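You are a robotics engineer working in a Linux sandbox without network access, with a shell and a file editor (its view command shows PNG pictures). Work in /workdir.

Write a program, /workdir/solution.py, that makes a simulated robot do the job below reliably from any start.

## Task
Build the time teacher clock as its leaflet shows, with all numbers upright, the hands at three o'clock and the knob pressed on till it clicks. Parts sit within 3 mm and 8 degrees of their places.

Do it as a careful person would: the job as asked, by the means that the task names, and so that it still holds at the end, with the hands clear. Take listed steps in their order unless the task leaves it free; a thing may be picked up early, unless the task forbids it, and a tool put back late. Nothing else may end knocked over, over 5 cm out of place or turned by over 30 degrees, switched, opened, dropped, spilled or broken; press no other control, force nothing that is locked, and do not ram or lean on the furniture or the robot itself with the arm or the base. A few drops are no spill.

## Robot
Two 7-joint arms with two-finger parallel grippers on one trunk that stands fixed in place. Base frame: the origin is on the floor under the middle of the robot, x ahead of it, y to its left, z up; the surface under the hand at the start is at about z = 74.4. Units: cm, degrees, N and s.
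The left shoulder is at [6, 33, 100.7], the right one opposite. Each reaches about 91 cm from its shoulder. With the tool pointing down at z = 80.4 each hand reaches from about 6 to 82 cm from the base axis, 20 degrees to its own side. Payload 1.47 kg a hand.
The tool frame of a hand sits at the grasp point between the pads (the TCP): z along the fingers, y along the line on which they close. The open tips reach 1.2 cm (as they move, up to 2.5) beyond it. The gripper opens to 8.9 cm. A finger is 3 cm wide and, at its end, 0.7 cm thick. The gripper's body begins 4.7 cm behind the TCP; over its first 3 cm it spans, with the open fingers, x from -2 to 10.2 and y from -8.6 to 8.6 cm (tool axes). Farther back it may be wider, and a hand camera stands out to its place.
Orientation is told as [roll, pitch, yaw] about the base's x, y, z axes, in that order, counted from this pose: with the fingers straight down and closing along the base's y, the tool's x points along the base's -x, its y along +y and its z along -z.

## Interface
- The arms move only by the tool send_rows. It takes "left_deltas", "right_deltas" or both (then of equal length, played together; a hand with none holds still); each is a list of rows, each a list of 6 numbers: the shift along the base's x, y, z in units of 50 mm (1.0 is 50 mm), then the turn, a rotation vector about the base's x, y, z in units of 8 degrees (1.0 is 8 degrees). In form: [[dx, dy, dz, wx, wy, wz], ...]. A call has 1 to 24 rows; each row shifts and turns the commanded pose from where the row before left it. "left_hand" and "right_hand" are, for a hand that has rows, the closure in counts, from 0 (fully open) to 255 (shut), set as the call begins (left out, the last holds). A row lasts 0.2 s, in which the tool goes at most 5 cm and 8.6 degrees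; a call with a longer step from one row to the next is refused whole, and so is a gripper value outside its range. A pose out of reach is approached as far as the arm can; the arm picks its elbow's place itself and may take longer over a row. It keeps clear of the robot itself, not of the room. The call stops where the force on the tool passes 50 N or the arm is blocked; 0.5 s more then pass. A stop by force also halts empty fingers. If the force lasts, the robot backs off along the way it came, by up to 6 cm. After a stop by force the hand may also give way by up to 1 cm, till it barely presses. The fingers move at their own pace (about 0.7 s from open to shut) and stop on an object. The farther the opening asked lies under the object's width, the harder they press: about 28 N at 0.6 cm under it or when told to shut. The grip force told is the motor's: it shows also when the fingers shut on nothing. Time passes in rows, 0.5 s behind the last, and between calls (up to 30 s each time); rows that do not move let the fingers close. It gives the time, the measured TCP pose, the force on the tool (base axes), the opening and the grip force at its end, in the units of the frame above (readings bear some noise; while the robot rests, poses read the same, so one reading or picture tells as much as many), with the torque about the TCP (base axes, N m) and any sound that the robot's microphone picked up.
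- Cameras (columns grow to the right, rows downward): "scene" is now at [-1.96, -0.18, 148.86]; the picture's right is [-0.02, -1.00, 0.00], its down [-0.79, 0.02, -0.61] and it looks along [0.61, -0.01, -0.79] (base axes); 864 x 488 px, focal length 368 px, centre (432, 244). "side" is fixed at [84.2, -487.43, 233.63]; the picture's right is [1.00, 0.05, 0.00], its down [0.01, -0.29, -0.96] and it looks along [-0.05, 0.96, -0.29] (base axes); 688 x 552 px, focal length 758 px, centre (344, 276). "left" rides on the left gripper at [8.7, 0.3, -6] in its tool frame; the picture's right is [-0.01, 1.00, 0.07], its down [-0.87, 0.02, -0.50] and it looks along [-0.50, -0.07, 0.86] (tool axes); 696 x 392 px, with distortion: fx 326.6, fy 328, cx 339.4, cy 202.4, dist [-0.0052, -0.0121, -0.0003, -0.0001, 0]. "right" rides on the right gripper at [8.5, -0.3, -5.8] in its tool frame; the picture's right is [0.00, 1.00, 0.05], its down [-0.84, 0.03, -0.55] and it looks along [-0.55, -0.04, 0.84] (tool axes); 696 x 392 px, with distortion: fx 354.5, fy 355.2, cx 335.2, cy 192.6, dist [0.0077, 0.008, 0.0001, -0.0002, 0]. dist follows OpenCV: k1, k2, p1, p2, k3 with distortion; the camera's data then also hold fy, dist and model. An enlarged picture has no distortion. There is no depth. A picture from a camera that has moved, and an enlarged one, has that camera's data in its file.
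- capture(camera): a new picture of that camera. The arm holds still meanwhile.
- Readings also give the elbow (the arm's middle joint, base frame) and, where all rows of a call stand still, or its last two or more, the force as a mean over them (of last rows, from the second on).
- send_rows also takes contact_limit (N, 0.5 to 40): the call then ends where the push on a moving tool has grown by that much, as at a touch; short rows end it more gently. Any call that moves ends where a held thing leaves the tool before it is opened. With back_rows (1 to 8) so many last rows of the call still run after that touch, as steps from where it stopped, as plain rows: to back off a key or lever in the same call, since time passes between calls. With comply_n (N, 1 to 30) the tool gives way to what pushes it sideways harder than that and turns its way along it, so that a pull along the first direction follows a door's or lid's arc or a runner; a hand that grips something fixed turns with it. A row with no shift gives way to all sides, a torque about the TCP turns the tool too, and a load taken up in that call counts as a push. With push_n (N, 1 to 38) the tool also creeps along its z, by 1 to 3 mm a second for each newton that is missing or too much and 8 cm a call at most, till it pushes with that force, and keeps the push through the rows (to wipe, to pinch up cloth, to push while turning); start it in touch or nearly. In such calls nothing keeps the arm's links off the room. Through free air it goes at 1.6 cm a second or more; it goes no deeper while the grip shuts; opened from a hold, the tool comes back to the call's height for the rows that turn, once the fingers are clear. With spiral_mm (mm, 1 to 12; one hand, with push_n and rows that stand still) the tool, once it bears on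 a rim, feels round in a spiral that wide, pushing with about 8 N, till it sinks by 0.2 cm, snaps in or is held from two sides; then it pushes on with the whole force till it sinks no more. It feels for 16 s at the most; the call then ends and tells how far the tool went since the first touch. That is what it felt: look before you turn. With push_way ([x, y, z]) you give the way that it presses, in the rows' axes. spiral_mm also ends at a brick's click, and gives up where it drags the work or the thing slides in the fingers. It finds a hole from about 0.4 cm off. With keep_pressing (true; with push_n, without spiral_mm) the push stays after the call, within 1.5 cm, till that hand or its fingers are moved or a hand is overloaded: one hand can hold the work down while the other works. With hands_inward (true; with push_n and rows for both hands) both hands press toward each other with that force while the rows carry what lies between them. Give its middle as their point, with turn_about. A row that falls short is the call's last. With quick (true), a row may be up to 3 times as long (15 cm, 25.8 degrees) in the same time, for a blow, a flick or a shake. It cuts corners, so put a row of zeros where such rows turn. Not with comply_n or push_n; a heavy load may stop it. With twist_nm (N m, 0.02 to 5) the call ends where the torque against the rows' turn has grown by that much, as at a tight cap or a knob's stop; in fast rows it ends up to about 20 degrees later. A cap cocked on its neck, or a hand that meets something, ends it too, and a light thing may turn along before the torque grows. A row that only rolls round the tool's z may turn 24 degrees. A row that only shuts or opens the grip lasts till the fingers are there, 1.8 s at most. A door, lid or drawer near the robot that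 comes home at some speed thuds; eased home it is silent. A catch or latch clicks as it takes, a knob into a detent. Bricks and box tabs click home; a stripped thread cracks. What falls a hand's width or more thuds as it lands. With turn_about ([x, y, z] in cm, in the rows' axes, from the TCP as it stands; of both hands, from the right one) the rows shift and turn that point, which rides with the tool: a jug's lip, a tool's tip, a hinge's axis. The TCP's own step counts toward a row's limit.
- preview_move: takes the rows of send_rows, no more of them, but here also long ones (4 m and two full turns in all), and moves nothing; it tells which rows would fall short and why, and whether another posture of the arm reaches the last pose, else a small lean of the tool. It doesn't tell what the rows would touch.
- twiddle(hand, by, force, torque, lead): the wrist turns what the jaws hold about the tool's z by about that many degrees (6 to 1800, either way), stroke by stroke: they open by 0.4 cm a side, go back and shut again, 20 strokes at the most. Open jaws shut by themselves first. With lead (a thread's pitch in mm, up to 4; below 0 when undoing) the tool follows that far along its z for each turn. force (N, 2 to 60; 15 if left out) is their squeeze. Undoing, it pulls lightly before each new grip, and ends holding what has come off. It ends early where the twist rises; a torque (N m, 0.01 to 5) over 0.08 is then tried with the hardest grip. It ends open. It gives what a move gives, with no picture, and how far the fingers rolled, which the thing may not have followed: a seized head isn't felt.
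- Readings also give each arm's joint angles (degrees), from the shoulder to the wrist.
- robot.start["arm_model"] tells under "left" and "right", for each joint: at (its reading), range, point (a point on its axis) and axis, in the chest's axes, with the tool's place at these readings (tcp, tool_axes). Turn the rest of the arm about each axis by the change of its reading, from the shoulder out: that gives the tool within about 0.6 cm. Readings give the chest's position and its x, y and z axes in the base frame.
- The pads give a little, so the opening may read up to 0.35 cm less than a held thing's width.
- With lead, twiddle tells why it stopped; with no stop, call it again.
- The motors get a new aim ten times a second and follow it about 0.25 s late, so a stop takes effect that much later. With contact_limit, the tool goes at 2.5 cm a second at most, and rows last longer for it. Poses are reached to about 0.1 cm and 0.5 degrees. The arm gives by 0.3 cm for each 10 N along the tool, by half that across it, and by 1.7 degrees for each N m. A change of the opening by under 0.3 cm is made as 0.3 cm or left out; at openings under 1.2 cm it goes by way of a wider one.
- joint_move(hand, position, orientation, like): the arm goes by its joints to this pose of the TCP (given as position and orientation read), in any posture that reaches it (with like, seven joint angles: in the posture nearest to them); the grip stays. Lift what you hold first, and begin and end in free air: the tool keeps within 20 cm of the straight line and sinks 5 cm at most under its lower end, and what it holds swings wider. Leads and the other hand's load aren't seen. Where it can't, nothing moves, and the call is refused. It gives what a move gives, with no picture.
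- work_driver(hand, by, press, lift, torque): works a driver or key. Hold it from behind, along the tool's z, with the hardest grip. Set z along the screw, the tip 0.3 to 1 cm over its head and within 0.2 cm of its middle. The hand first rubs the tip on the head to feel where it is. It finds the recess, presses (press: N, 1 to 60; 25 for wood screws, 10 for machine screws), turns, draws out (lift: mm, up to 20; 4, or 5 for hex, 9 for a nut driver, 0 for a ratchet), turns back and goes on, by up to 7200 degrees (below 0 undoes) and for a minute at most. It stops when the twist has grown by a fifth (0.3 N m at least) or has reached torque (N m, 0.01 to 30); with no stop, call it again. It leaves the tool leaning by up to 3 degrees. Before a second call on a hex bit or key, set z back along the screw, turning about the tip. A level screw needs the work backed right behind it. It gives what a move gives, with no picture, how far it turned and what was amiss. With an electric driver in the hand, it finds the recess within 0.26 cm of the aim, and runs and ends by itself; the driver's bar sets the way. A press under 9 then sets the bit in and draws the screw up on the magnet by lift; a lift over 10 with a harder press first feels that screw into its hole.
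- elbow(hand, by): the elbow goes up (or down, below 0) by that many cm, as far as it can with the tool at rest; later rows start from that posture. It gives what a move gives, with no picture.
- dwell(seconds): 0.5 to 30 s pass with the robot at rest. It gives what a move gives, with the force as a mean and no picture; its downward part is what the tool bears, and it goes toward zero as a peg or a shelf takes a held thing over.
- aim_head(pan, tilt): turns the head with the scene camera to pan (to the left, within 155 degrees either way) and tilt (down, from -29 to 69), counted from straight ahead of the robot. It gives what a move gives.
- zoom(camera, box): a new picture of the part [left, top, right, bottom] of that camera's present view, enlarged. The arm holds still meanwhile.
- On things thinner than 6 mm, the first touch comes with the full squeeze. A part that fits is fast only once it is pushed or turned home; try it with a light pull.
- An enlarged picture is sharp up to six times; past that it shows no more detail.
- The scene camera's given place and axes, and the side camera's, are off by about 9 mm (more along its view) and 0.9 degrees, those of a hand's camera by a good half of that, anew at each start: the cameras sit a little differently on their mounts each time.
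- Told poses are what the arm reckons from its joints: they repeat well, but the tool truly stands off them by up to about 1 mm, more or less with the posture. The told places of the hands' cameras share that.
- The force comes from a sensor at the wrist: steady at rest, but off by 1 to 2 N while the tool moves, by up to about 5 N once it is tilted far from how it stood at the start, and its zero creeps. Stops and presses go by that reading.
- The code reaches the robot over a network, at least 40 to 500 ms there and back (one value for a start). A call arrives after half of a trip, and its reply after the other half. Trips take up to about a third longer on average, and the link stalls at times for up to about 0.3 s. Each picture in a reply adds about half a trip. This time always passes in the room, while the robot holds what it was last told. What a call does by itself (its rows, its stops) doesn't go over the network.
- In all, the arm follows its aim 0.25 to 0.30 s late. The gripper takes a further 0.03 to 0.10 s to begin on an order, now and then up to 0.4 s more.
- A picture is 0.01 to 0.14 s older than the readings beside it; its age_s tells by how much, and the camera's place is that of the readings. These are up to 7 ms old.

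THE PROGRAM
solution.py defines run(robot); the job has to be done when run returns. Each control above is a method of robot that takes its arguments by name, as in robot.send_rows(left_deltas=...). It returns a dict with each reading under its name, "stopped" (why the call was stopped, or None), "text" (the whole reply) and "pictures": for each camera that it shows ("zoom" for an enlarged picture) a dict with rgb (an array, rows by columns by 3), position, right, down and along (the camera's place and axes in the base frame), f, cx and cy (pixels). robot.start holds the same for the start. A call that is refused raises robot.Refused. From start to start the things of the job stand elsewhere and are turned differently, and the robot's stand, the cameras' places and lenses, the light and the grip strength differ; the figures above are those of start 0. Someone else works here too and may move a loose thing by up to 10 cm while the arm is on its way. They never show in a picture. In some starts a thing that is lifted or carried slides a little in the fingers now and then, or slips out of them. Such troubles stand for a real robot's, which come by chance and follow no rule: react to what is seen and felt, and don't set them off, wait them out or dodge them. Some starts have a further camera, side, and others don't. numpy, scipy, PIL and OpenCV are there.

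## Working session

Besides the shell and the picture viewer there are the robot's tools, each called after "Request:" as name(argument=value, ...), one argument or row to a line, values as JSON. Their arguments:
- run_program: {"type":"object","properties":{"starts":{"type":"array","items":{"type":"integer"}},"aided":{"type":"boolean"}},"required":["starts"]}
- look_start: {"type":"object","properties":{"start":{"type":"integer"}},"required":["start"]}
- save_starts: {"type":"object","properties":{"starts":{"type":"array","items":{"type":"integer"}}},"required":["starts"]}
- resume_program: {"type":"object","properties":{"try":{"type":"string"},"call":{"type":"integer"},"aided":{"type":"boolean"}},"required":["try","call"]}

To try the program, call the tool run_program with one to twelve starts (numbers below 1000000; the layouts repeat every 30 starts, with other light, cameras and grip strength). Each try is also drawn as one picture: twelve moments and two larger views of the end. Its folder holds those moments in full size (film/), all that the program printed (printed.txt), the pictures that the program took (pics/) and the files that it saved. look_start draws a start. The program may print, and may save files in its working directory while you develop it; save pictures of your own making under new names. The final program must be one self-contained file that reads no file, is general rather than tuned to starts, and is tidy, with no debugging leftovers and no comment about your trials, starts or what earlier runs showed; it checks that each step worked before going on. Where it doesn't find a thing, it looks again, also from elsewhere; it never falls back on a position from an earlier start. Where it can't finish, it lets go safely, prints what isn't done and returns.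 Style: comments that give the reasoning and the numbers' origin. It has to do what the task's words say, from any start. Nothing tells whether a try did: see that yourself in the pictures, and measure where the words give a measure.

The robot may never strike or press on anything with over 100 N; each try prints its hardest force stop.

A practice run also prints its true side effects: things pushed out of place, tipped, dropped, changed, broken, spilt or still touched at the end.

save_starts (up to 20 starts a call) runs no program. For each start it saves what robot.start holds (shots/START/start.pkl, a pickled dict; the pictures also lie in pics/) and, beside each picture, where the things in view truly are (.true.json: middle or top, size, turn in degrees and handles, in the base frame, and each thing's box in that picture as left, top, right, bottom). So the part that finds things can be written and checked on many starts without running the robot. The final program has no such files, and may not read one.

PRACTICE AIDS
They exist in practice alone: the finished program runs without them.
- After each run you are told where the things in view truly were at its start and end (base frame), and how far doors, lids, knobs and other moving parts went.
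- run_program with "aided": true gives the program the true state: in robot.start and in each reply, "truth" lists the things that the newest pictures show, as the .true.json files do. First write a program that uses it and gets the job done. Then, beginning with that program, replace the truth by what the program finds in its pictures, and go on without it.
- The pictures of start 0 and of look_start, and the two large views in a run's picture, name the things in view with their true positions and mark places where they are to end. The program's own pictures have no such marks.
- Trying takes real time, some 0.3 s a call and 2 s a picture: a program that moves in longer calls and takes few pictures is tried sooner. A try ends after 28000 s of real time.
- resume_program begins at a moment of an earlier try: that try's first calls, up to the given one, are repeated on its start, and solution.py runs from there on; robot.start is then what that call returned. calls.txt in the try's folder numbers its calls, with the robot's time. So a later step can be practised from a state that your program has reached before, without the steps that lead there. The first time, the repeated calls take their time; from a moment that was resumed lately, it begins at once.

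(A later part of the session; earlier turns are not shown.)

```bash
cd /workdir && ls && wc -l src/* && grep -v "dwell\|zoom" runs/034_start58/trace.txt | grep -B10 "passed its limit\|end of its reach" | cut -c1-330
```

```text
build.py
data
dev
ed.py
pics
runs
shots
solution.py
src
src_v1
src_v2
src_v3
src_v4
src_v5
src_v6
src_v7
start0
tr.sh
   159 src/10_geometry.py
    16 src/20_parts_head.py
    43 src/21_numerals.py
   149 src/22_parts.py
   329 src/30_vision.py
   194 src/40_face.py
   315 src/50_robot.py
   318 src/60_plan.py
   611 src/70_job.py
    14 src/90_main.py
  2148 total
 survey long hand [ 50.1 -24.3  73.2] 43 0.79
 survey number 10 block [60.5 32.8 73.2] 72 0.87
 survey number 9 block [ 88.3 -26.4  73.2] 15 0.85
 survey centre knob [40.7  8.7 73.2] 52 0.81
number 9 block
  plan right lean 37 cost 8.05 [ 55. -12.] 
      # 327 send r 1 {'right_hand': 132} t 417.5 [35.99, -31.03, 121.66] [0.1, 0.1, -40.1] q [   4  -26    0  100    0  106 -136] el [ -2 -34 129] F [-0.3, 0.1, 0.0] gap 4.25 0.1 
      # 328 join r 0 {} t 420.5 [87.75, -26.49, 83.61] [-0.1, 37.0, -164.9] q [  3  61   1  61  16  23 -24] el [ 34 -31 110] F [1.6, -0.8, 1.9] gap 4.25 0.0 
  look 0.81 [ 0.15 -0.14 -1.32]
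      # 331 send r 1 {} t 422.5 [87.98, -26.62, 81.19] [0.0, 37.5, -166.3] q [  4  64   0  60  16  20 -23] el [ 35 -31 109] F [1.7, -0.2, 3.9] gap 4.25 0.0 
TROUBLE the right arm was at the end of its reach 
--
 survey number 11 block [85.3 28.7 73.2] 105 0.88
 survey long hand [ 50.1 -24.3  73.2] 42 0.8
 survey number 10 block [60.5 32.7 73.2] 72 0.88
 survey number 9 block [ 88.2 -26.4  73.2] 15 0.89
 survey centre knob [40.7  8.7 73.2] 52 0.82
number 9 block
  plan right lean 37 cost 8.45 [ 55. -12.] 
      # 349 send r 1 {'right_hand': 132} t 432.4 [36.03, -30.97, 121.75] [0.2, 0.2, -40.3] q [   6  -26   -1  100    0  106 -135] el [ -2 -34 129] F [-0.2, -0.9, 0.0] gap 4.25 0.1 
      # 350 join r 0 {} t 435.3 [87.7, -26.47, 83.57] [0.1, 36.8, -164.4] q [  4  61   0  60  18  24 -26] el [ 34 -31 110] F [1.6, -0.4, 1.8] gap 4.25 0.0 
  look 0.85 [ 0.16 -0.16 -1.1 ]
      # 353 send r 1 {} t 437.5 [87.79, -26.62, 82.59] [-0.1, 37.1, -165.0] q [  4  62   0  60  18  22 -26] el [ 34 -31 110] F [1.6, -0.7, 2.0] gap 4.25 0.1 ['stops so far: 1, the hardest at 50 N', 'stopped in row 1 (right hand): the force on the tool passed its limit at 50 N (the readings are from after the stop); the commanded
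TROUBLE the right arm was stopped in row 1 (right hand): the force on the tool passed its limit at 50 N (the readings are from after the stop); the commanded pose is now the measured one 
```

```bash
cd /workdir && cat src/60_plan.py
```

```text
# --------------------------------------------------------------------------
# Planning: which arm holds a part how, and by which way it goes
# --------------------------------------------------------------------------

CARRY_HEIGHT = FACE_THICKNESS + PIN_HEIGHT + 1.2    # of a part over the table: clear of the pin
NO_LOAD = np.empty((0, 3))                          # a load is points in the tool's frame
PICK_PLAY, RELEASE_PLAY = 1.0, 0.6                  # how much wider than a part the jaws open
# Fingers that point down reach 72 cm from the shoulder; leaning out by 45 degrees, 87 cm.
# Leaning back by more than 15 degrees would bring the camera down among the parts.
LEANS, WIDE_LEANS = (0, 8, -8, 15, -15, 22, 30, 37, 45), (-15, 0, 15, 30, 45, 57)


@dataclass
class Hold:
    arm: Arm
    part: Part
    width: float
    grip: np.ndarray        # the tool's pose in the part's frame
    cost: float
    exact: bool = True      # if not, the part may turn as the jaws close on it

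    def firm(self):
        """Whether the jaws press on something of the part's width; the pads give a little."""
        spare = self.arm.gap - self.width
        return self.arm.grips() and (-0.4 < spare < 0.25 or not self.exact)

    def landing(self, lean):
        """The part's pose, at this lean, when it or a fingertip meets the ground under it."""
        T = tool_pose((0, 0, 0), 0, lean) @ inverse(self.grip)
        hanging = np.vstack([apply(self.grip, finger_points(self.width)), self.part.corners])
        return pose(-np.r_[apply(T, self.part.middle)[:2], apply(T, hanging)[:, 2].min()]) @ T

    def righting(self):
        """The most nearly upright landing. A blade that points down gives the camera room."""
        return min((T for T in map(self.landing, (-50, -44, -30) + WIDE_LEANS)
                    if apply(T @ self.grip, CAMERA_POINTS)[:, 2].min() > 0.7), key=tilt_of)


@dataclass
class Move:
    """A part goes in this hold to a seat, in the face's frame, or to a spot on the table."""
    cost: float
    hold: Hold
    seat: np.ndarray = None
    spot: np.ndarray = None

    def __lt__(self, other):
        return self.cost < other.cost


def pinching(point, facing, lean, width):
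    """The tool's pose with the lowest edge of its pads at a point's height, on both sides of it.

    A leaning pad bears with its low corner. That corner moves in, right to the point at 45
    degrees, so that the patch of contact stays centred.
    """
    turned, edge = tool_pose((0, 0, 0), facing, lean), -np.sign(lean) * PAD_WIDTH / 2
    corner = point + heading(facing) * edge * (1 - abs(lean) / 45)
    return pose(corner - apply(turned, (edge, 0, tip_length(width)))) @ turned


def holds_of(part, arms, pinches):
    """All ways to pinch the upright part. The tool can only lean about its closing line."""
    # The fingertips stay just over the face, or the table, when the part is home.
    foot = {"block": POCKET_DEPTH + 0.3, "hand": 0.2, "knob": 0.55}[part.kind]
    holds = []
    for pinch, side, lean in itertools.product(pinches, (90, -90), LEANS):
        grip = pinching(np.r_[pinch.centre, foot], pinch.angle + side, lean, pinch.width)
        # A part that slips out of leaning pads tumbles, so any lean at all has its cost.
        cost = pinch.cost + max(lean / 25, -lean / 12) + 0.4 * (lean != 0)
        holds += [Hold(arm, part, pinch.width, grip, cost + 0.1 * arm.parked) for arm in arms]
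    return holds


def rough_holds(part, T, arms):
    """Ways to get hold of a part in any pose, along any level line.

    The best have contacts that face each other, on a narrow width, deep between the pads.
    """
    holds = []
    for facing in range(0, 360, 10):
        corners = apply(spin(-facing) @ T, part.solids[0].corners)
        width, line = np.ptp(corners[:, 1]), corners[:, 1]
        contacts = corners[line < line.min() + 0.15], corners[line > line.max() - 0.15]
        first = np.maximum(contacts[0].min(0), contacts[1].min(0))
        last = np.minimum(contacts[0].max(0), contacts[1].max(0))
        skew = norm(np.maximum(first - last, 0)[[0, 2]]) / width
        for lean, aside, deep in itertools.product(WIDE_LEANS, (0, -0.8, 0.8), (0.9, 0.4)):
            point = apply(spin(facing), (first + last) / 2 + (aside, 0, -deep))
            point[2] = max(point[2], corners[:, 2].min() + 0.25)
            if aside == 0 or abs(lean) < 20:
                grip = inverse(T) @ pinching(point, facing, lean, width)
                cost = 4 * min(skew, 0.5) + 0.7 * width + abs(aside) - 2 * deep + abs(lean) / 60
                holds += [Hold(arm, part, width, grip, cost, exact=False) for arm in arms]
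    return holds


class Table:
    """What is known to lie where."""

    def __init__(self, room, face):
        self.room, self.face = room, face
        self.loose, self.fitted = {}, {}    # poses in the base frame, and in the face's frame
        # After a failure the costs are shaken, so that the same hold is not tried again and again.
        self.shake, self.dice = 0.0, np.random.default_rng(0)

    def places(self):
        return {**self.loose, **{part: self.face @ seat for part, seat in self.fitted.items()}}

    def forget(self, part):
        self.loose.pop(part, None)
        self.fitted.pop(part, None)

    def error(self, part):
        """By how much a fitted part is turned from its place."""
        return yaw_of(inverse(part.home) @ self.fitted[part])

    def unclaimed(self, part, off_face=False):
        """A test for points over the table that no other known part takes up."""
        taken = [(apply(T, solid.corners.mean(0)), 1.8) for other, T in self.places().items()
                 if other is not part for solid in other.solids]
        taken += [(self.face[:3, 3], FACE_RADIUS)] * off_face

        def test(points):
            free = [(norm(points[:, :2] - middle[:2], axis=1) > radius)
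                    | (points[:, 2] > middle[2] + 1.8) for middle, radius in taken]
            return np.all(free + [self.room.margin(points) > 0.5], axis=0)

        return test

    def taken(self, part, T):
        """Whether another part is known to be there: a 6 upside down passes for a 9."""
        return any(norm(apply(place, other.middle) - apply(T, part.middle)) < 1.2
                   for other, place in self.places().items()
                   if other is not part and other.kind == "block")

    def above(self, hold, T):
        """The tool's pose when it carries the part right over the pose T."""
        lowest = apply(T, hold.part.corners)[:, 2].min()
        return raised(T @ hold.grip, max(1.0, self.room.z + CARRY_HEIGHT - lowest))

    def carried(self, tool, load):
        """This pose, at the height at which a load is carried there.

        That is about 1 cm over the pin, the seated blocks or the loose ones, also if the face has
        been pushed by 10 cm. From higher up, a part that slips out could bounce off the table.
        """
        points = apply(tool, np.vstack([finger_points(4), CAMERA_POINTS, load]))
        away = norm(points[:, :2] - self.face[:2, 3], axis=1)
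        heights = np.interp(away, (10.5, 13, 22, 24), (CARRY_HEIGHT, 4.4, 4.4, 3.2))
        return raised(tool, (self.room.z + heights - points[:, 2]).max())

    def room_to_spare(self, arm, tool, load=NO_LOAD, gap=4):
        """How far the arm and its load stay from the wall and the leaflet."""
        wrist, elbow = arm.links(tool)
        bare = np.vstack([finger_points(gap), load])
        hand = apply(tool, np.vstack([GRIPPER[:, :3], bare]))
        points = np.vstack([np.linspace(wrist, elbow, 4), hand])
        radii = np.r_[[FOREARM_RADIUS] * 4, GRIPPER[:, 3], np.zeros(len(bare))]
        return (self.room.clearance(points) - radii).min()

    def crowding(self, points, part, place):
        """0 where these points of the hand about a part have ample room; infinite with none."""
        bodies = [(self.face, PIN), (self.face, DIAL)]
        for other, T in {**self.places(), part: place}.items():
            if norm(T[:2, 3] - points[:, :2], axis=1).min() < 8:
                bodies += [(T, solid) for solid in other.solids if solid is not part.solids[0]]
        play = np.array([distance(solid.planes, apply(inverse(T), points)).min()
                         for T, solid in bodies])
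        return np.inf if play.min() < 0.08 else 3 * np.maximum(0, 0.45 - play).sum()

    def effort(self, hold, T, opening):
        """How awkward it is to have a part at T in this hold; infinite if it cannot be done."""
        tool, above = T @ hold.grip, self.above(hold, T)
        strain = max(hold.arm.strain(tool), hold.arm.strain(above))
        if strain == np.inf:
            return np.inf
        gap = hold.width + opening
        spare = min(self.room_to_spare(hold.arm, at, gap=gap) for at in np.linspace(tool, above, 3))
        # The balls are up to 0.7 cm too large. That is counted on where nothing else has worked.
        if spare < max(-0.7, 0.4 - self.shake / 2):
            return np.inf
        points = apply(tool, np.vstack([finger_points(gap), CAMERA_POINTS]))
        return (strain + max(0, 2.5 - spare) / 2 + 3 * max(0, 1 - spare)
                + self.crowding(points, hold.part, T))

    def usable(self, holds, T, opening):
        """The holds that work for a part at T as (cost, hold), the best first."""
        rated = [(hold.cost + self.effort(hold, T, opening) + self.shake * self.dice.random(), hold)
                 for hold in holds]
        return sorted([entry for entry in rated if entry[0] < np.inf], key=lambda entry: entry[0])

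    def route(self, arm, joints, goal, load):
        """Poses that lead from these joint angles to the goal, or None.

        The joints turn evenly, so the tool swings in an arc. Where that comes near the room, or
        takes a load toward the table's edge, the hand first draws back toward the robot. With a
        load, poses all along the arcs are given. Without, only their ends are, and an arc that
        sags or soars is split in the middle.
        """
        ends = (arm.chain(joints)[0], goal)
        least = min(2.2, *(self.room_to_spare(arm, T, load) for T in ends)) - 0.3
        draws = [[(0, [])], [(0, [])]]
        for options, T in zip(draws, ends):
            ways = (bearing(arm.shoulder * (1, 0.75, 1) - T[:3, 3]), 180 - 15 * np.sign(T[1, 3]))
            for (rank, way), by in itertools.product(enumerate(ways), (8, 16, 24)):
                drawn = pose(by * heading(way)) @ T
                if arm.strain(drawn) == np.inf:     # nearer in, a far lean straightens the wrist
                    drawn = tool_pose(drawn[:3, 3], facing_of(T), 0.6 * lean_of(T))
                drawn = self.carried(drawn, load) if len(load) else drawn
                if arm.strain(drawn) < np.inf and self.room_to_spare(arm, drawn, load) > least:
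                    options.append((by + rank, [drawn]))
        for out, back in sorted(itertools.product(*draws), key=lambda two: two[0][0] + two[1][0]):
            path, ahead, first = [], out[1] + back[1] + [goal], joints
            for _ in range(15):
                last = arm.posture(ahead[0])
                swing = np.array([arm.chain(q)[0] for q in np.linspace(first, last, 21)])
                lows = np.array([apply(T, finger_points(4))[:, 2].min() for T in swing])
                floor = min(lows[0], lows[-1], self.room.z + CARRY_HEIGHT + 1)
                if len(load):
                    swing = np.array([self.carried(T, load) for T in swing])
                    inside = self.room.margin(swing[:, :3, 3])
                    if inside.min() < min(8, inside[0], inside[-1]) - 1:
                        break
                elif lows.min() < floor - 0.3 or lows.max() > max(lows[0], lows[-1]) + 3:
                    ahead.insert(0, raised(swing[10], (lows[0] + lows[-1]) / 2 + 0.7 - lows[10]))
                    continue
                if min(self.room_to_spare(arm, T, load) for T in swing) < least:
                    break
                path += [*swing[1:-1], ahead.pop(0)] if len(load) else [ahead.pop(0)]
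                if not ahead:
                    return path
                first = last
        return None

    def free_spots(self, part, arm):
        """Places with room for the part and the fingers, as (cost, place), the handiest first."""
        spots = level_grid((52, 0, self.room.z), 48, 3).reshape(-1, 3)
        room = np.minimum(self.room.margin(spots),
                          norm(spots[:, :2] - self.face[:2, 3], axis=1) - FACE_RADIUS)
        for other, T in self.loose.items():
            if other is not part:
                corners = apply(T, other.corners)[:, :2]
                room = np.minimum(room, norm(spots[:, None, :2] - corners, axis=2).min(1))
        room -= max(part.radius + 1.5, 4.5)
        span = norm(spots[:, :2] - arm.shoulder[:2], axis=1)
        costs = (norm(spots - self.loose[part][:3, 3], axis=1) / 60 + np.maximum(2 - room, 0) / 5
                 + np.maximum(abs(span - 52) - 16, 0) / 4
                 + np.maximum(20 - self.room.margin(spots), 0) / 20)
        return [(costs[i], spots[i]) for i in np.argsort(costs) if room[i] > 0]

    def plan(self, part, arms):
        """The next move toward a loose part's home: right there if one hold serves both ends."""
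        holds, source = holds_of(part, arms, part.pinches), self.loose[part]
        picks = self.usable(holds, source, PICK_PLAY) if tilt_of(source) < 1 else []
        if not picks:
            return self.rescue(part, arms)
        seats = [part.home @ spin(turn) for turn in (range(0, 360, 90) if part is KNOB else [0])]
        best = min(Move(cost + self.effort(hold, self.face @ seat, RELEASE_PLAY), hold, seat=seat)
                   for cost, hold in picks[:80] for seat in seats)
        if best.cost < np.inf:
            return best
        return self.stopover(part, picks, self.usable(holds, self.face @ part.home, RELEASE_PLAY))

    def stopover(self, part, picks, finishes):
        """A move to a pose on the table where one of the holds `finishes` can take the part."""
        if not finishes:
            raise Trouble(f"the {part.name}'s place is out of reach")
        source, best = self.loose[part], Move(np.inf, None)
        lying = pose(-np.r_[source[:2, 3], apply(source, part.corners)[:, 2].min()]) @ source
        for detour, spot in self.free_spots(part, finishes[0][1].arm):
            if picks[0][0] + finishes[0][0] + detour > best.cost - 0.3:
                break
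            for turn in range(-180, 180, 30):
                T = pose(spot, (0, 0, turn)) @ lying
                onward = min(cost + self.effort(hold, T, PICK_PLAY) for cost, hold in finishes[:6])
                for cost, hold in picks[:8] if onward < best.cost else ():
                    cost += onward + detour + abs(turn) / 900 + self.effort(hold, T, RELEASE_PLAY)
                    best = min(best, Move(cost, hold, spot=T))
        if best.hold is None:
            raise Trouble(f"there is no place to change the grip on the {part.name}")
        return best

    def rescue(self, part, arms):
        """A move that brings a fallen, far or hemmed-in part into the open, or else a neighbour.

        The tool changes its lean on the way, which turns the part up by as much as 72 degrees.
        Let go like that, a part that lay on its side tips onto its foot, and one that stood on
        its head onto its side. A clock hand is stood on its point, past upright, and tips over.
        """
        def away(other):
            return norm(self.loose[other][:3, 3] - self.loose[part][:3, 3])

        for moved in sorted((p for p in self.loose if away(p) < p.radius + 6), key=away):
            source = self.loose[moved]
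            holds = rough_holds(moved, source, arms)
            picks = self.usable(holds, source, PICK_PLAY)
            if moved.kind == "hand" and tilt_of(source) > 150 and picks:
                flips = [hold for hold in holds if tilt_of(hold.righting()) < 81]
                if flips and not self.usable(flips, source, PICK_PLAY):
                    return self.stopover(moved, picks, [(0, hold) for hold in flips])
                picks = self.usable(flips, source, PICK_PLAY) or picks
            picks.sort(key=lambda pick: pick[0] + tilt_of(pick[1].righting()) / 8)
            for _, hold in picks[:12]:
                best = min(self.landings(hold), default=Move(np.inf, None))
                if best.cost < np.inf:
                    return best
        raise Trouble(f"the fingers cannot get at the {part.name}")

    def landings(self, hold):
        """Moves that set the part down on a free spot, as upright as this hold allows."""
        righted = hold.righting()
        for (detour, spot), roll in itertools.product(self.free_spots(hold.part, hold.arm)[:60],
                                                      (0, -45, 45, -90, 90, -135, 135)):
            T = pose(spot, (0, 0, bearing(spot - hold.arm.shoulder) + roll)) @ righted
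            yield Move(detour + abs(roll) / 200 + self.effort(hold, T, PICK_PLAY), hold, spot=T)
```

```bash
cd /workdir && cat src/50_robot.py
```

```text
# --------------------------------------------------------------------------
# The robot
# --------------------------------------------------------------------------

class Link:
    """Makes the robot's calls; keeps its newest readings and the sounds that it has heard."""

    def __init__(self, robot):
        self.robot, self.readings, self.sounds = robot, dict(robot.start), ""

    def call(self, control, **arguments):
        try:
            reply = getattr(self.robot, control)(**arguments)
        except self.robot.Refused as refusal:
            raise Trouble(f"{control} was refused: {refusal}") from None
        self.readings.update(reply)
        self.sounds += str(reply.get("heard", ""))
        return reply

    def zoom(self, camera, low, high):
        reply = self.call("zoom", camera=camera, box=[int(edge) for edge in (*low, *high)])
        return View.of(reply["pictures"]["zoom"])


def tool_pose(position, facing, lean=0):
    """Fingers down and the camera toward `facing`. A lean swings them that way and lifts it."""
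    return pose(position, (0, 0, facing)) @ pose(turn=(0, -lean, 0)) @ pose(turn=(180, 0, 0))


def facing_of(tool):
    return bearing(tool[:, 1]) + 90


def lean_of(tool):
    return np.degrees(np.arctan2(tool[2, 0], -tool[2, 2]))


FULL_GAP, PAD_WIDTH, ROW_UNITS = 8.9, 3.0, (5, 5, 5, 8, 8, 8)   # from the robot's description
# From the arm model: the links, and the wrist's place behind and beside the TCP.
UPPER_ARM, FOREARM, WRIST_BEHIND, WRIST_BESIDE = 29.77, 35.12, 24.7, 7.6
UPPER_KINK, LOWER_KINK = 10.2, 12.8     # between each link's own axis and the line of its ends


def tip_length(gap):
    """How far the fingertips reach beyond the TCP, as felt on the table top."""
    return np.interp(gap, (0, 2.3, 3.3, 4.4, 6.1, 8.9), (2.46, 2.52, 2.49, 2.39, 2.1, 1.25))


# Points on a pad and on the narrower bar behind it, counted from the pad's tip.
FINGER = np.array([*itertools.product(np.linspace(-1.5, 1.5, 9), (0, 0.7), (0, -1, -2.5)),
                   *itertools.product(np.linspace(-0.75, 0.75, 5), [1.35], (-1, -2.5, -4))])


def finger_points(gap):
    """Points on both fingers, in the tool's frame."""
    finger = FINGER + (0, gap / 2, tip_length(gap))
    return np.vstack([finger, finger * (1, -1, 1)])


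# Balls (x, y, z, radius) that hold the knuckles, the gripper's body and its camera.
GRIPPER = np.array([(0, 5, -5, 2.6), (0, -5, -5, 2.6), (0, 0, -8, 4), (0, 0, -12, 6),
                    (0, 0, -18, 5.5), (0, 0, -25, 5.5), (9.4, 0, -7.3, 2.8)])
FOREARM_RADIUS = 6
CAMERA_POINTS = GRIPPER[-1, :3] + GRIPPER[-1, 3] * unit(np.array(list(np.ndindex(3, 3, 3))) - 1)


class Arm:
    """One arm with its jaws and its camera."""

    def __init__(self, link, side):
        self.link, self.side = link, side
        model = link.readings["arm_model"][side]
        self.model = {key: np.array(value) for key, value in model.items()}
        self.chest = np.array(link.readings["chest position"])
        self.shoulder = self.chest + self.model["point"][0]
        self.handedness = np.sign(self.model["axis"][0, 2])
        self.mount, self.gains = np.eye(4), np.ones(3, np.float32)
        self.rise = 0.0         # by how much this arm reckons all heights too high
        self.aim = self.tool    # the commanded pose, from which the next row goes on
        view = View.of(link.readings["pictures"][side])
        self.lens = view.seen_from(inverse(self.tool) @ view.camera)    # in the tool's frame
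        # High and in front of its shoulder it hides nothing, and its elbow stays over the robot.
        inward = -np.sign(self.shoulder[1])
        self.rest = tool_pose(self.shoulder + (30, 2 * inward, 21), 140 * inward)
        self.parked = self.pushed = False

    def reading(self, name):
        return self.link.readings[f"{self.side}_{name}"]

    @property
    def tool(self):
        turn = Rotation.from_euler("xyz", self.reading("orientation"), degrees=True)
        T = pose(self.reading("position"), turn.as_rotvec(degrees=True))
        return raised(T, -self.rise) @ pose(turn=(0, 180, 0))

    @property
    def gap(self):
        return self.reading("finger_gap")

    @property
    def joints(self):
        return np.array(self.reading("joint angles"))

    def look(self, low=(0, 0), high=np.inf):
        """A part of the camera's view, or all of it; taken by zoom, it has no distortion."""
        self.link.call("dwell", seconds=0.5)    # a picture is older than the pose told with it
        view = self.link.zoom(self.side, np.maximum(low, 0), np.minimum(high, self.lens.size))
        camera = raised(view.camera, -self.rise) @ self.mount
        return View(view.rgb * self.gains, view.focal, view.centre, camera)

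    def sees(self, tool, points, load):
        """Which points the camera would show past the fingers and what they hold."""
        near = np.vstack([finger_points(self.gap), load])
        shadow = planes_of(np.vstack([near, near + 9 * (near - self.lens.eye)]))
        points = apply(inverse(tool), points)
        return self.lens.shows(points, 20) & (distance(shadow, points) > 0.8)

    def links(self, tool):
        """The wrist and the raised elbow for a pose of the tool."""
        flange = apply(tool, (0, 0, -WRIST_BEHIND))
        out, along = flange - self.shoulder, tool[:3, 2]
        wrist = flange - WRIST_BESIDE * unit(out - out @ along * along)
        span, toward = norm(wrist - self.shoulder), unit(wrist - self.shoulder)
        ahead = (span ** 2 + UPPER_ARM ** 2 - FOREARM ** 2) / (2 * span)
        ahead, upward = np.clip(ahead, -UPPER_ARM, UPPER_ARM), unit((0, 0, 1) - toward[2] * toward)
        return wrist, self.shoulder + ahead * toward + np.sqrt(UPPER_ARM ** 2 - ahead ** 2) * upward

    def roll(self, tool):
        """The last joint's angle, near enough: 0 with the camera away from the shoulder."""
        return wrap(facing_of(tool) - bearing(self.links(tool)[0] - self.shoulder))

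    def strain(self, tool):
        """0 for an easy pose, more near the arm's limits and infinite beyond them."""
        wrist, elbow = self.links(tool)
        span = norm(wrist - self.shoulder)
        spare, roll = UPPER_ARM + FOREARM - span, abs(self.roll(tool))
        # A straight wrist cannot bend sideways without rolling over.
        across, forearm = heading(bearing(wrist - self.shoulder) + 90), unit(wrist - elbow)
        bend = bearing(np.array([forearm, np.cross(across, forearm)]) @ tool[:3, 2]) - LOWER_KINK
        sideways = np.degrees(np.arcsin(abs(across @ tool[:3, 2])))
        if spare < 0.7 or span < 19 or roll > 163 or sideways > 12 + 2 * max(bend, 0):
            return np.inf
        return (max(0, 2.5 - spare) / 3 + max(0, 28 - span) / 8 + max(0, roll - 150) / 20
                + max(0, 15 - bend) / 30)

    def chain(self, joints):
        """The tool's pose at these joint angles, and a point and the axis of each joint."""
        model, T, lines = self.model, pose(self.chest), []
        for point, axis, turn in zip(model["point"], model["axis"], joints - model["at"]):
            lines.append((apply(T, point), T[:3, :3] @ axis))
            T = T @ pose(point, turn * axis) @ pose(-point)
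        end = pose(model["tcp"])
        end[:3, :3] = model["tool_axes"].T
        return T @ end, *np.array(lines).transpose(1, 0, 2)

    def posture(self, tool):
        """The joint angles for a pose, with the elbow upright and so well away from the wall."""
        wrist, elbow = self.links(tool)
        out = unit((wrist - self.shoulder) * (1, 1, 0))
        upper, lower, fingers = (bearing((v[2], v @ out)) for v in
                                 (elbow - self.shoulder, wrist - elbow, -tool[:3, 2]))
        upper, lower = upper - UPPER_KINK, lower + LOWER_KINK
        joints = np.array([self.handedness * bearing(out), upper, 0, lower - upper, 0,
                           fingers + 180 - lower, -self.handedness * self.roll(tool)])
        ease = np.array([1, 1, 0.03, 1, 1, 1, 1])      # the third joint swings the elbow
        least, most = (self.model["range"] + (3, -3)).T
        for _ in range(40):
            at, points, axes = self.chain(joints)
            error = change(at, tool)
            if norm(error) < 0.02:
                break
            slopes = np.c_[np.radians(np.cross(axes, at[:3, 3] - points)), axes].T
            damped = slopes * ease @ slopes.T + 1e-4 * np.eye(6)
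            step = ease * (slopes.T @ np.linalg.solve(damped, error))
            joints = np.clip(joints + step / max(1, norm(step) / 15), least, most)
        return joints

    def jump(self, tool):
        """Goes by the joints. Long ways are made so, since rows let the elbow wander."""
        angles = Rotation.from_matrix((tool @ pose(turn=(0, 180, 0)))[:3, :3]).as_euler("xyz", True)
        reply = self.link.call("joint_move", hand=self.side, orientation=angles.tolist(),
                               position=raised(tool, self.rise)[:3, 3].tolist(),
                               like=self.posture(tool).tolist())
        self.aim = self.tool
        if reply["stopped"]:
            raise Trouble(f"the {self.side} arm was {reply['stopped']}")

    def send(self, marks, **options):
        """One call, with a row to each of these poses."""
        rows = np.array([change(a, b) for a, b in zip([self.aim] + marks, marks)]) / ROW_UNITS
        reply = self.link.call("send_rows", **{f"{self.side}_deltas": rows.tolist()}, **options)
        self.aim = self.tool if reply["stopped"] or "push_n" in options else marks[-1]
        return reply

    def approach(self, goal, step=4.0, **options):
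        """Goes straight toward a pose by at most `step` cm a row. Returns the last reply."""
        marks = between(self.aim, goal, step)
        for first in range(0, len(marks), 24):
            reply = self.send(marks[first:first + 24], **options)
            if reply["stopped"]:
                break
        return reply

    def move(self, goal, step=4.0, **options):
        """Like approach, for a way that has to be free."""
        self.check_arrival(self.approach(goal, step, **options), 0.5)

    def check_arrival(self, reply, tolerance):
        shift, turn = apart(self.tool, self.aim)
        if reply["stopped"] or shift > tolerance or turn > 5 * tolerance:
            self.aim = self.tool
            state = reply["stopped"] or "at the end of its reach"
            raise Trouble(f"the {self.side} arm was {state}")

    def glide(self, path):
        """Goes through these poses at about 6 cm a second, too slowly to fling what it holds."""
        marks = [self.aim]
        for T in path:
            if T is path[-1] or (apart(marks[-1], T) > (0.9, 4)).any():
                marks += between(marks[-1], T, 1.5)
        for first in range(1, len(marks), 8):
            self.check_arrival(self.send(marks[first:first + 8]), 1.0)
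            if abs(self.joints - self.posture(self.aim))[2] > 5:    # the elbow has wandered
                self.jump(self.aim)

    def press(self, force, offsets, **options):
        """Pushes straight down with this force while the tool goes through these offsets."""
        marks = [pose(offset) @ self.aim for offset in offsets]
        self.send(marks, push_n=float(np.clip(force, 1, 38)), push_way=[0, 0, -1], **options)
        self.pushed = True

    def lift_to(self, z):
        """Goes straight up."""
        if self.pushed:     # the commanded pose lies deeper than the tool, till that comes free
            self.approach(raised(self.aim, max(4.0, z - self.aim[2, 3])), 2.5)
            self.aim, self.pushed = self.tool, False
        if z - self.aim[2, 3] > 0.3:
            self.move(raised(self.aim, z - self.aim[2, 3]), 2.5)

    def grips(self):
        return self.gap > 0.3 and self.reading("finger_force") > 5

    def jaws(self, gap):
        closure = int(round(255 * np.clip(1 - gap / FULL_GAP, 0, 1)))
        self.send([self.aim], **{f"{self.side}_hand": closure})


class Head:
    """The camera that sees the whole table, with corrections for its place and its colours."""

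    def __init__(self, link):
        self.link, self.mount, self.gains = link, np.eye(4), np.ones(3, np.float32)

    def whole(self):
        return View.of(self.link.call("capture", camera="scene")["pictures"]["scene"])

    def pieces(self, wide, corners, tile):
        return [self.link.zoom("scene", corner, corner + tile) for corner in corners]

    def corrected(self, view):
        return View(view.rgb * self.gains, view.focal, view.centre, view.camera @ self.mount)

    def glance(self):
        return self.corrected(self.whole())

    def study(self, wide, points):
        """The part of a glance that holds these points, enlarged till numerals can be read."""
        times, tile = 5, wide.size // 5
        pixels = wide.project(points)
        low = np.clip(pixels.min(0), 0, wide.size - tile).astype(int)
        high = np.clip(pixels.max(0), low + tile, wide.size).astype(int)
        rgb = cv2.resize(wide.rgb[low[1]:high[1], low[0]:high[0]], None, fx=times, fy=times)
        large = View(rgb, wide.focal * times, (wide.centre - low + 0.5) * times - 0.5, wide.camera)
        counts = np.ceil((high - low - tile) / (tile - 2)).astype(int) + 1
        corners = itertools.product(*map(np.linspace, low, high - tile, counts))
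        for piece in self.pieces(wide, corners, tile):
            large.paste(self.corrected(piece))
        return large


class Periscope(Head):
    """A hand camera in the head's stead: turned about its lens, its pictures join into one."""

    def __init__(self, arm):
        super().__init__(arm.link)
        # Some 60 cm over the table's front, where the arm can still point it all ways, it looks
        # down by 66 degrees: midway between the near edge and the leaflet's top.
        eye = arm.shoulder * (1, 0.3, 1) + (38, 0, 34)
        self.arm, self.camera = arm, pose(eye, (0, 0, -90)) @ pose(turn=(-90 - 66, 0, 0))

    def whole(self):
        wide = View(np.zeros((440, 720, 3), np.float32), 240, np.array([360, 220]), self.camera)
        corners = itertools.product(*map(np.linspace, (0, 0), wide.size * 2 / 3, (4, 4)))
        for piece in self.pieces(wide, corners, wide.size / 3):
            wide.paste(piece)
        return wide

    def pieces(self, wide, corners, tile):
        arm, views = self.arm, []
        arm.jaws(FULL_GAP)
        arm.parked = False
        for corner in corners:
            rays = at_height((box(corner, corner + tile) - wide.centre) / wide.focal, 1)
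            right, down, along = unit(unit(rays).sum(0))
            # Aimed 8 degrees lower, the picture shows the piece above the fingers.
            tilt, pan = bearing((along, down)) + 8, np.degrees(np.arcsin(right))
            aim = self.camera @ pose(turn=(-tilt, 0, 0)) @ pose(turn=(0, 0.6 * pan, 0))
            arm.jump(aim @ inverse(arm.lens.camera @ arm.mount))
            pixels = arm.lens.seen_from(aim).project(apply(self.camera, 100 * rays))
            views.append(arm.look(pixels.min(0) - 8, pixels.max(0) + 8))
        arm.jump(arm.rest)
        arm.parked = True
        return views
```

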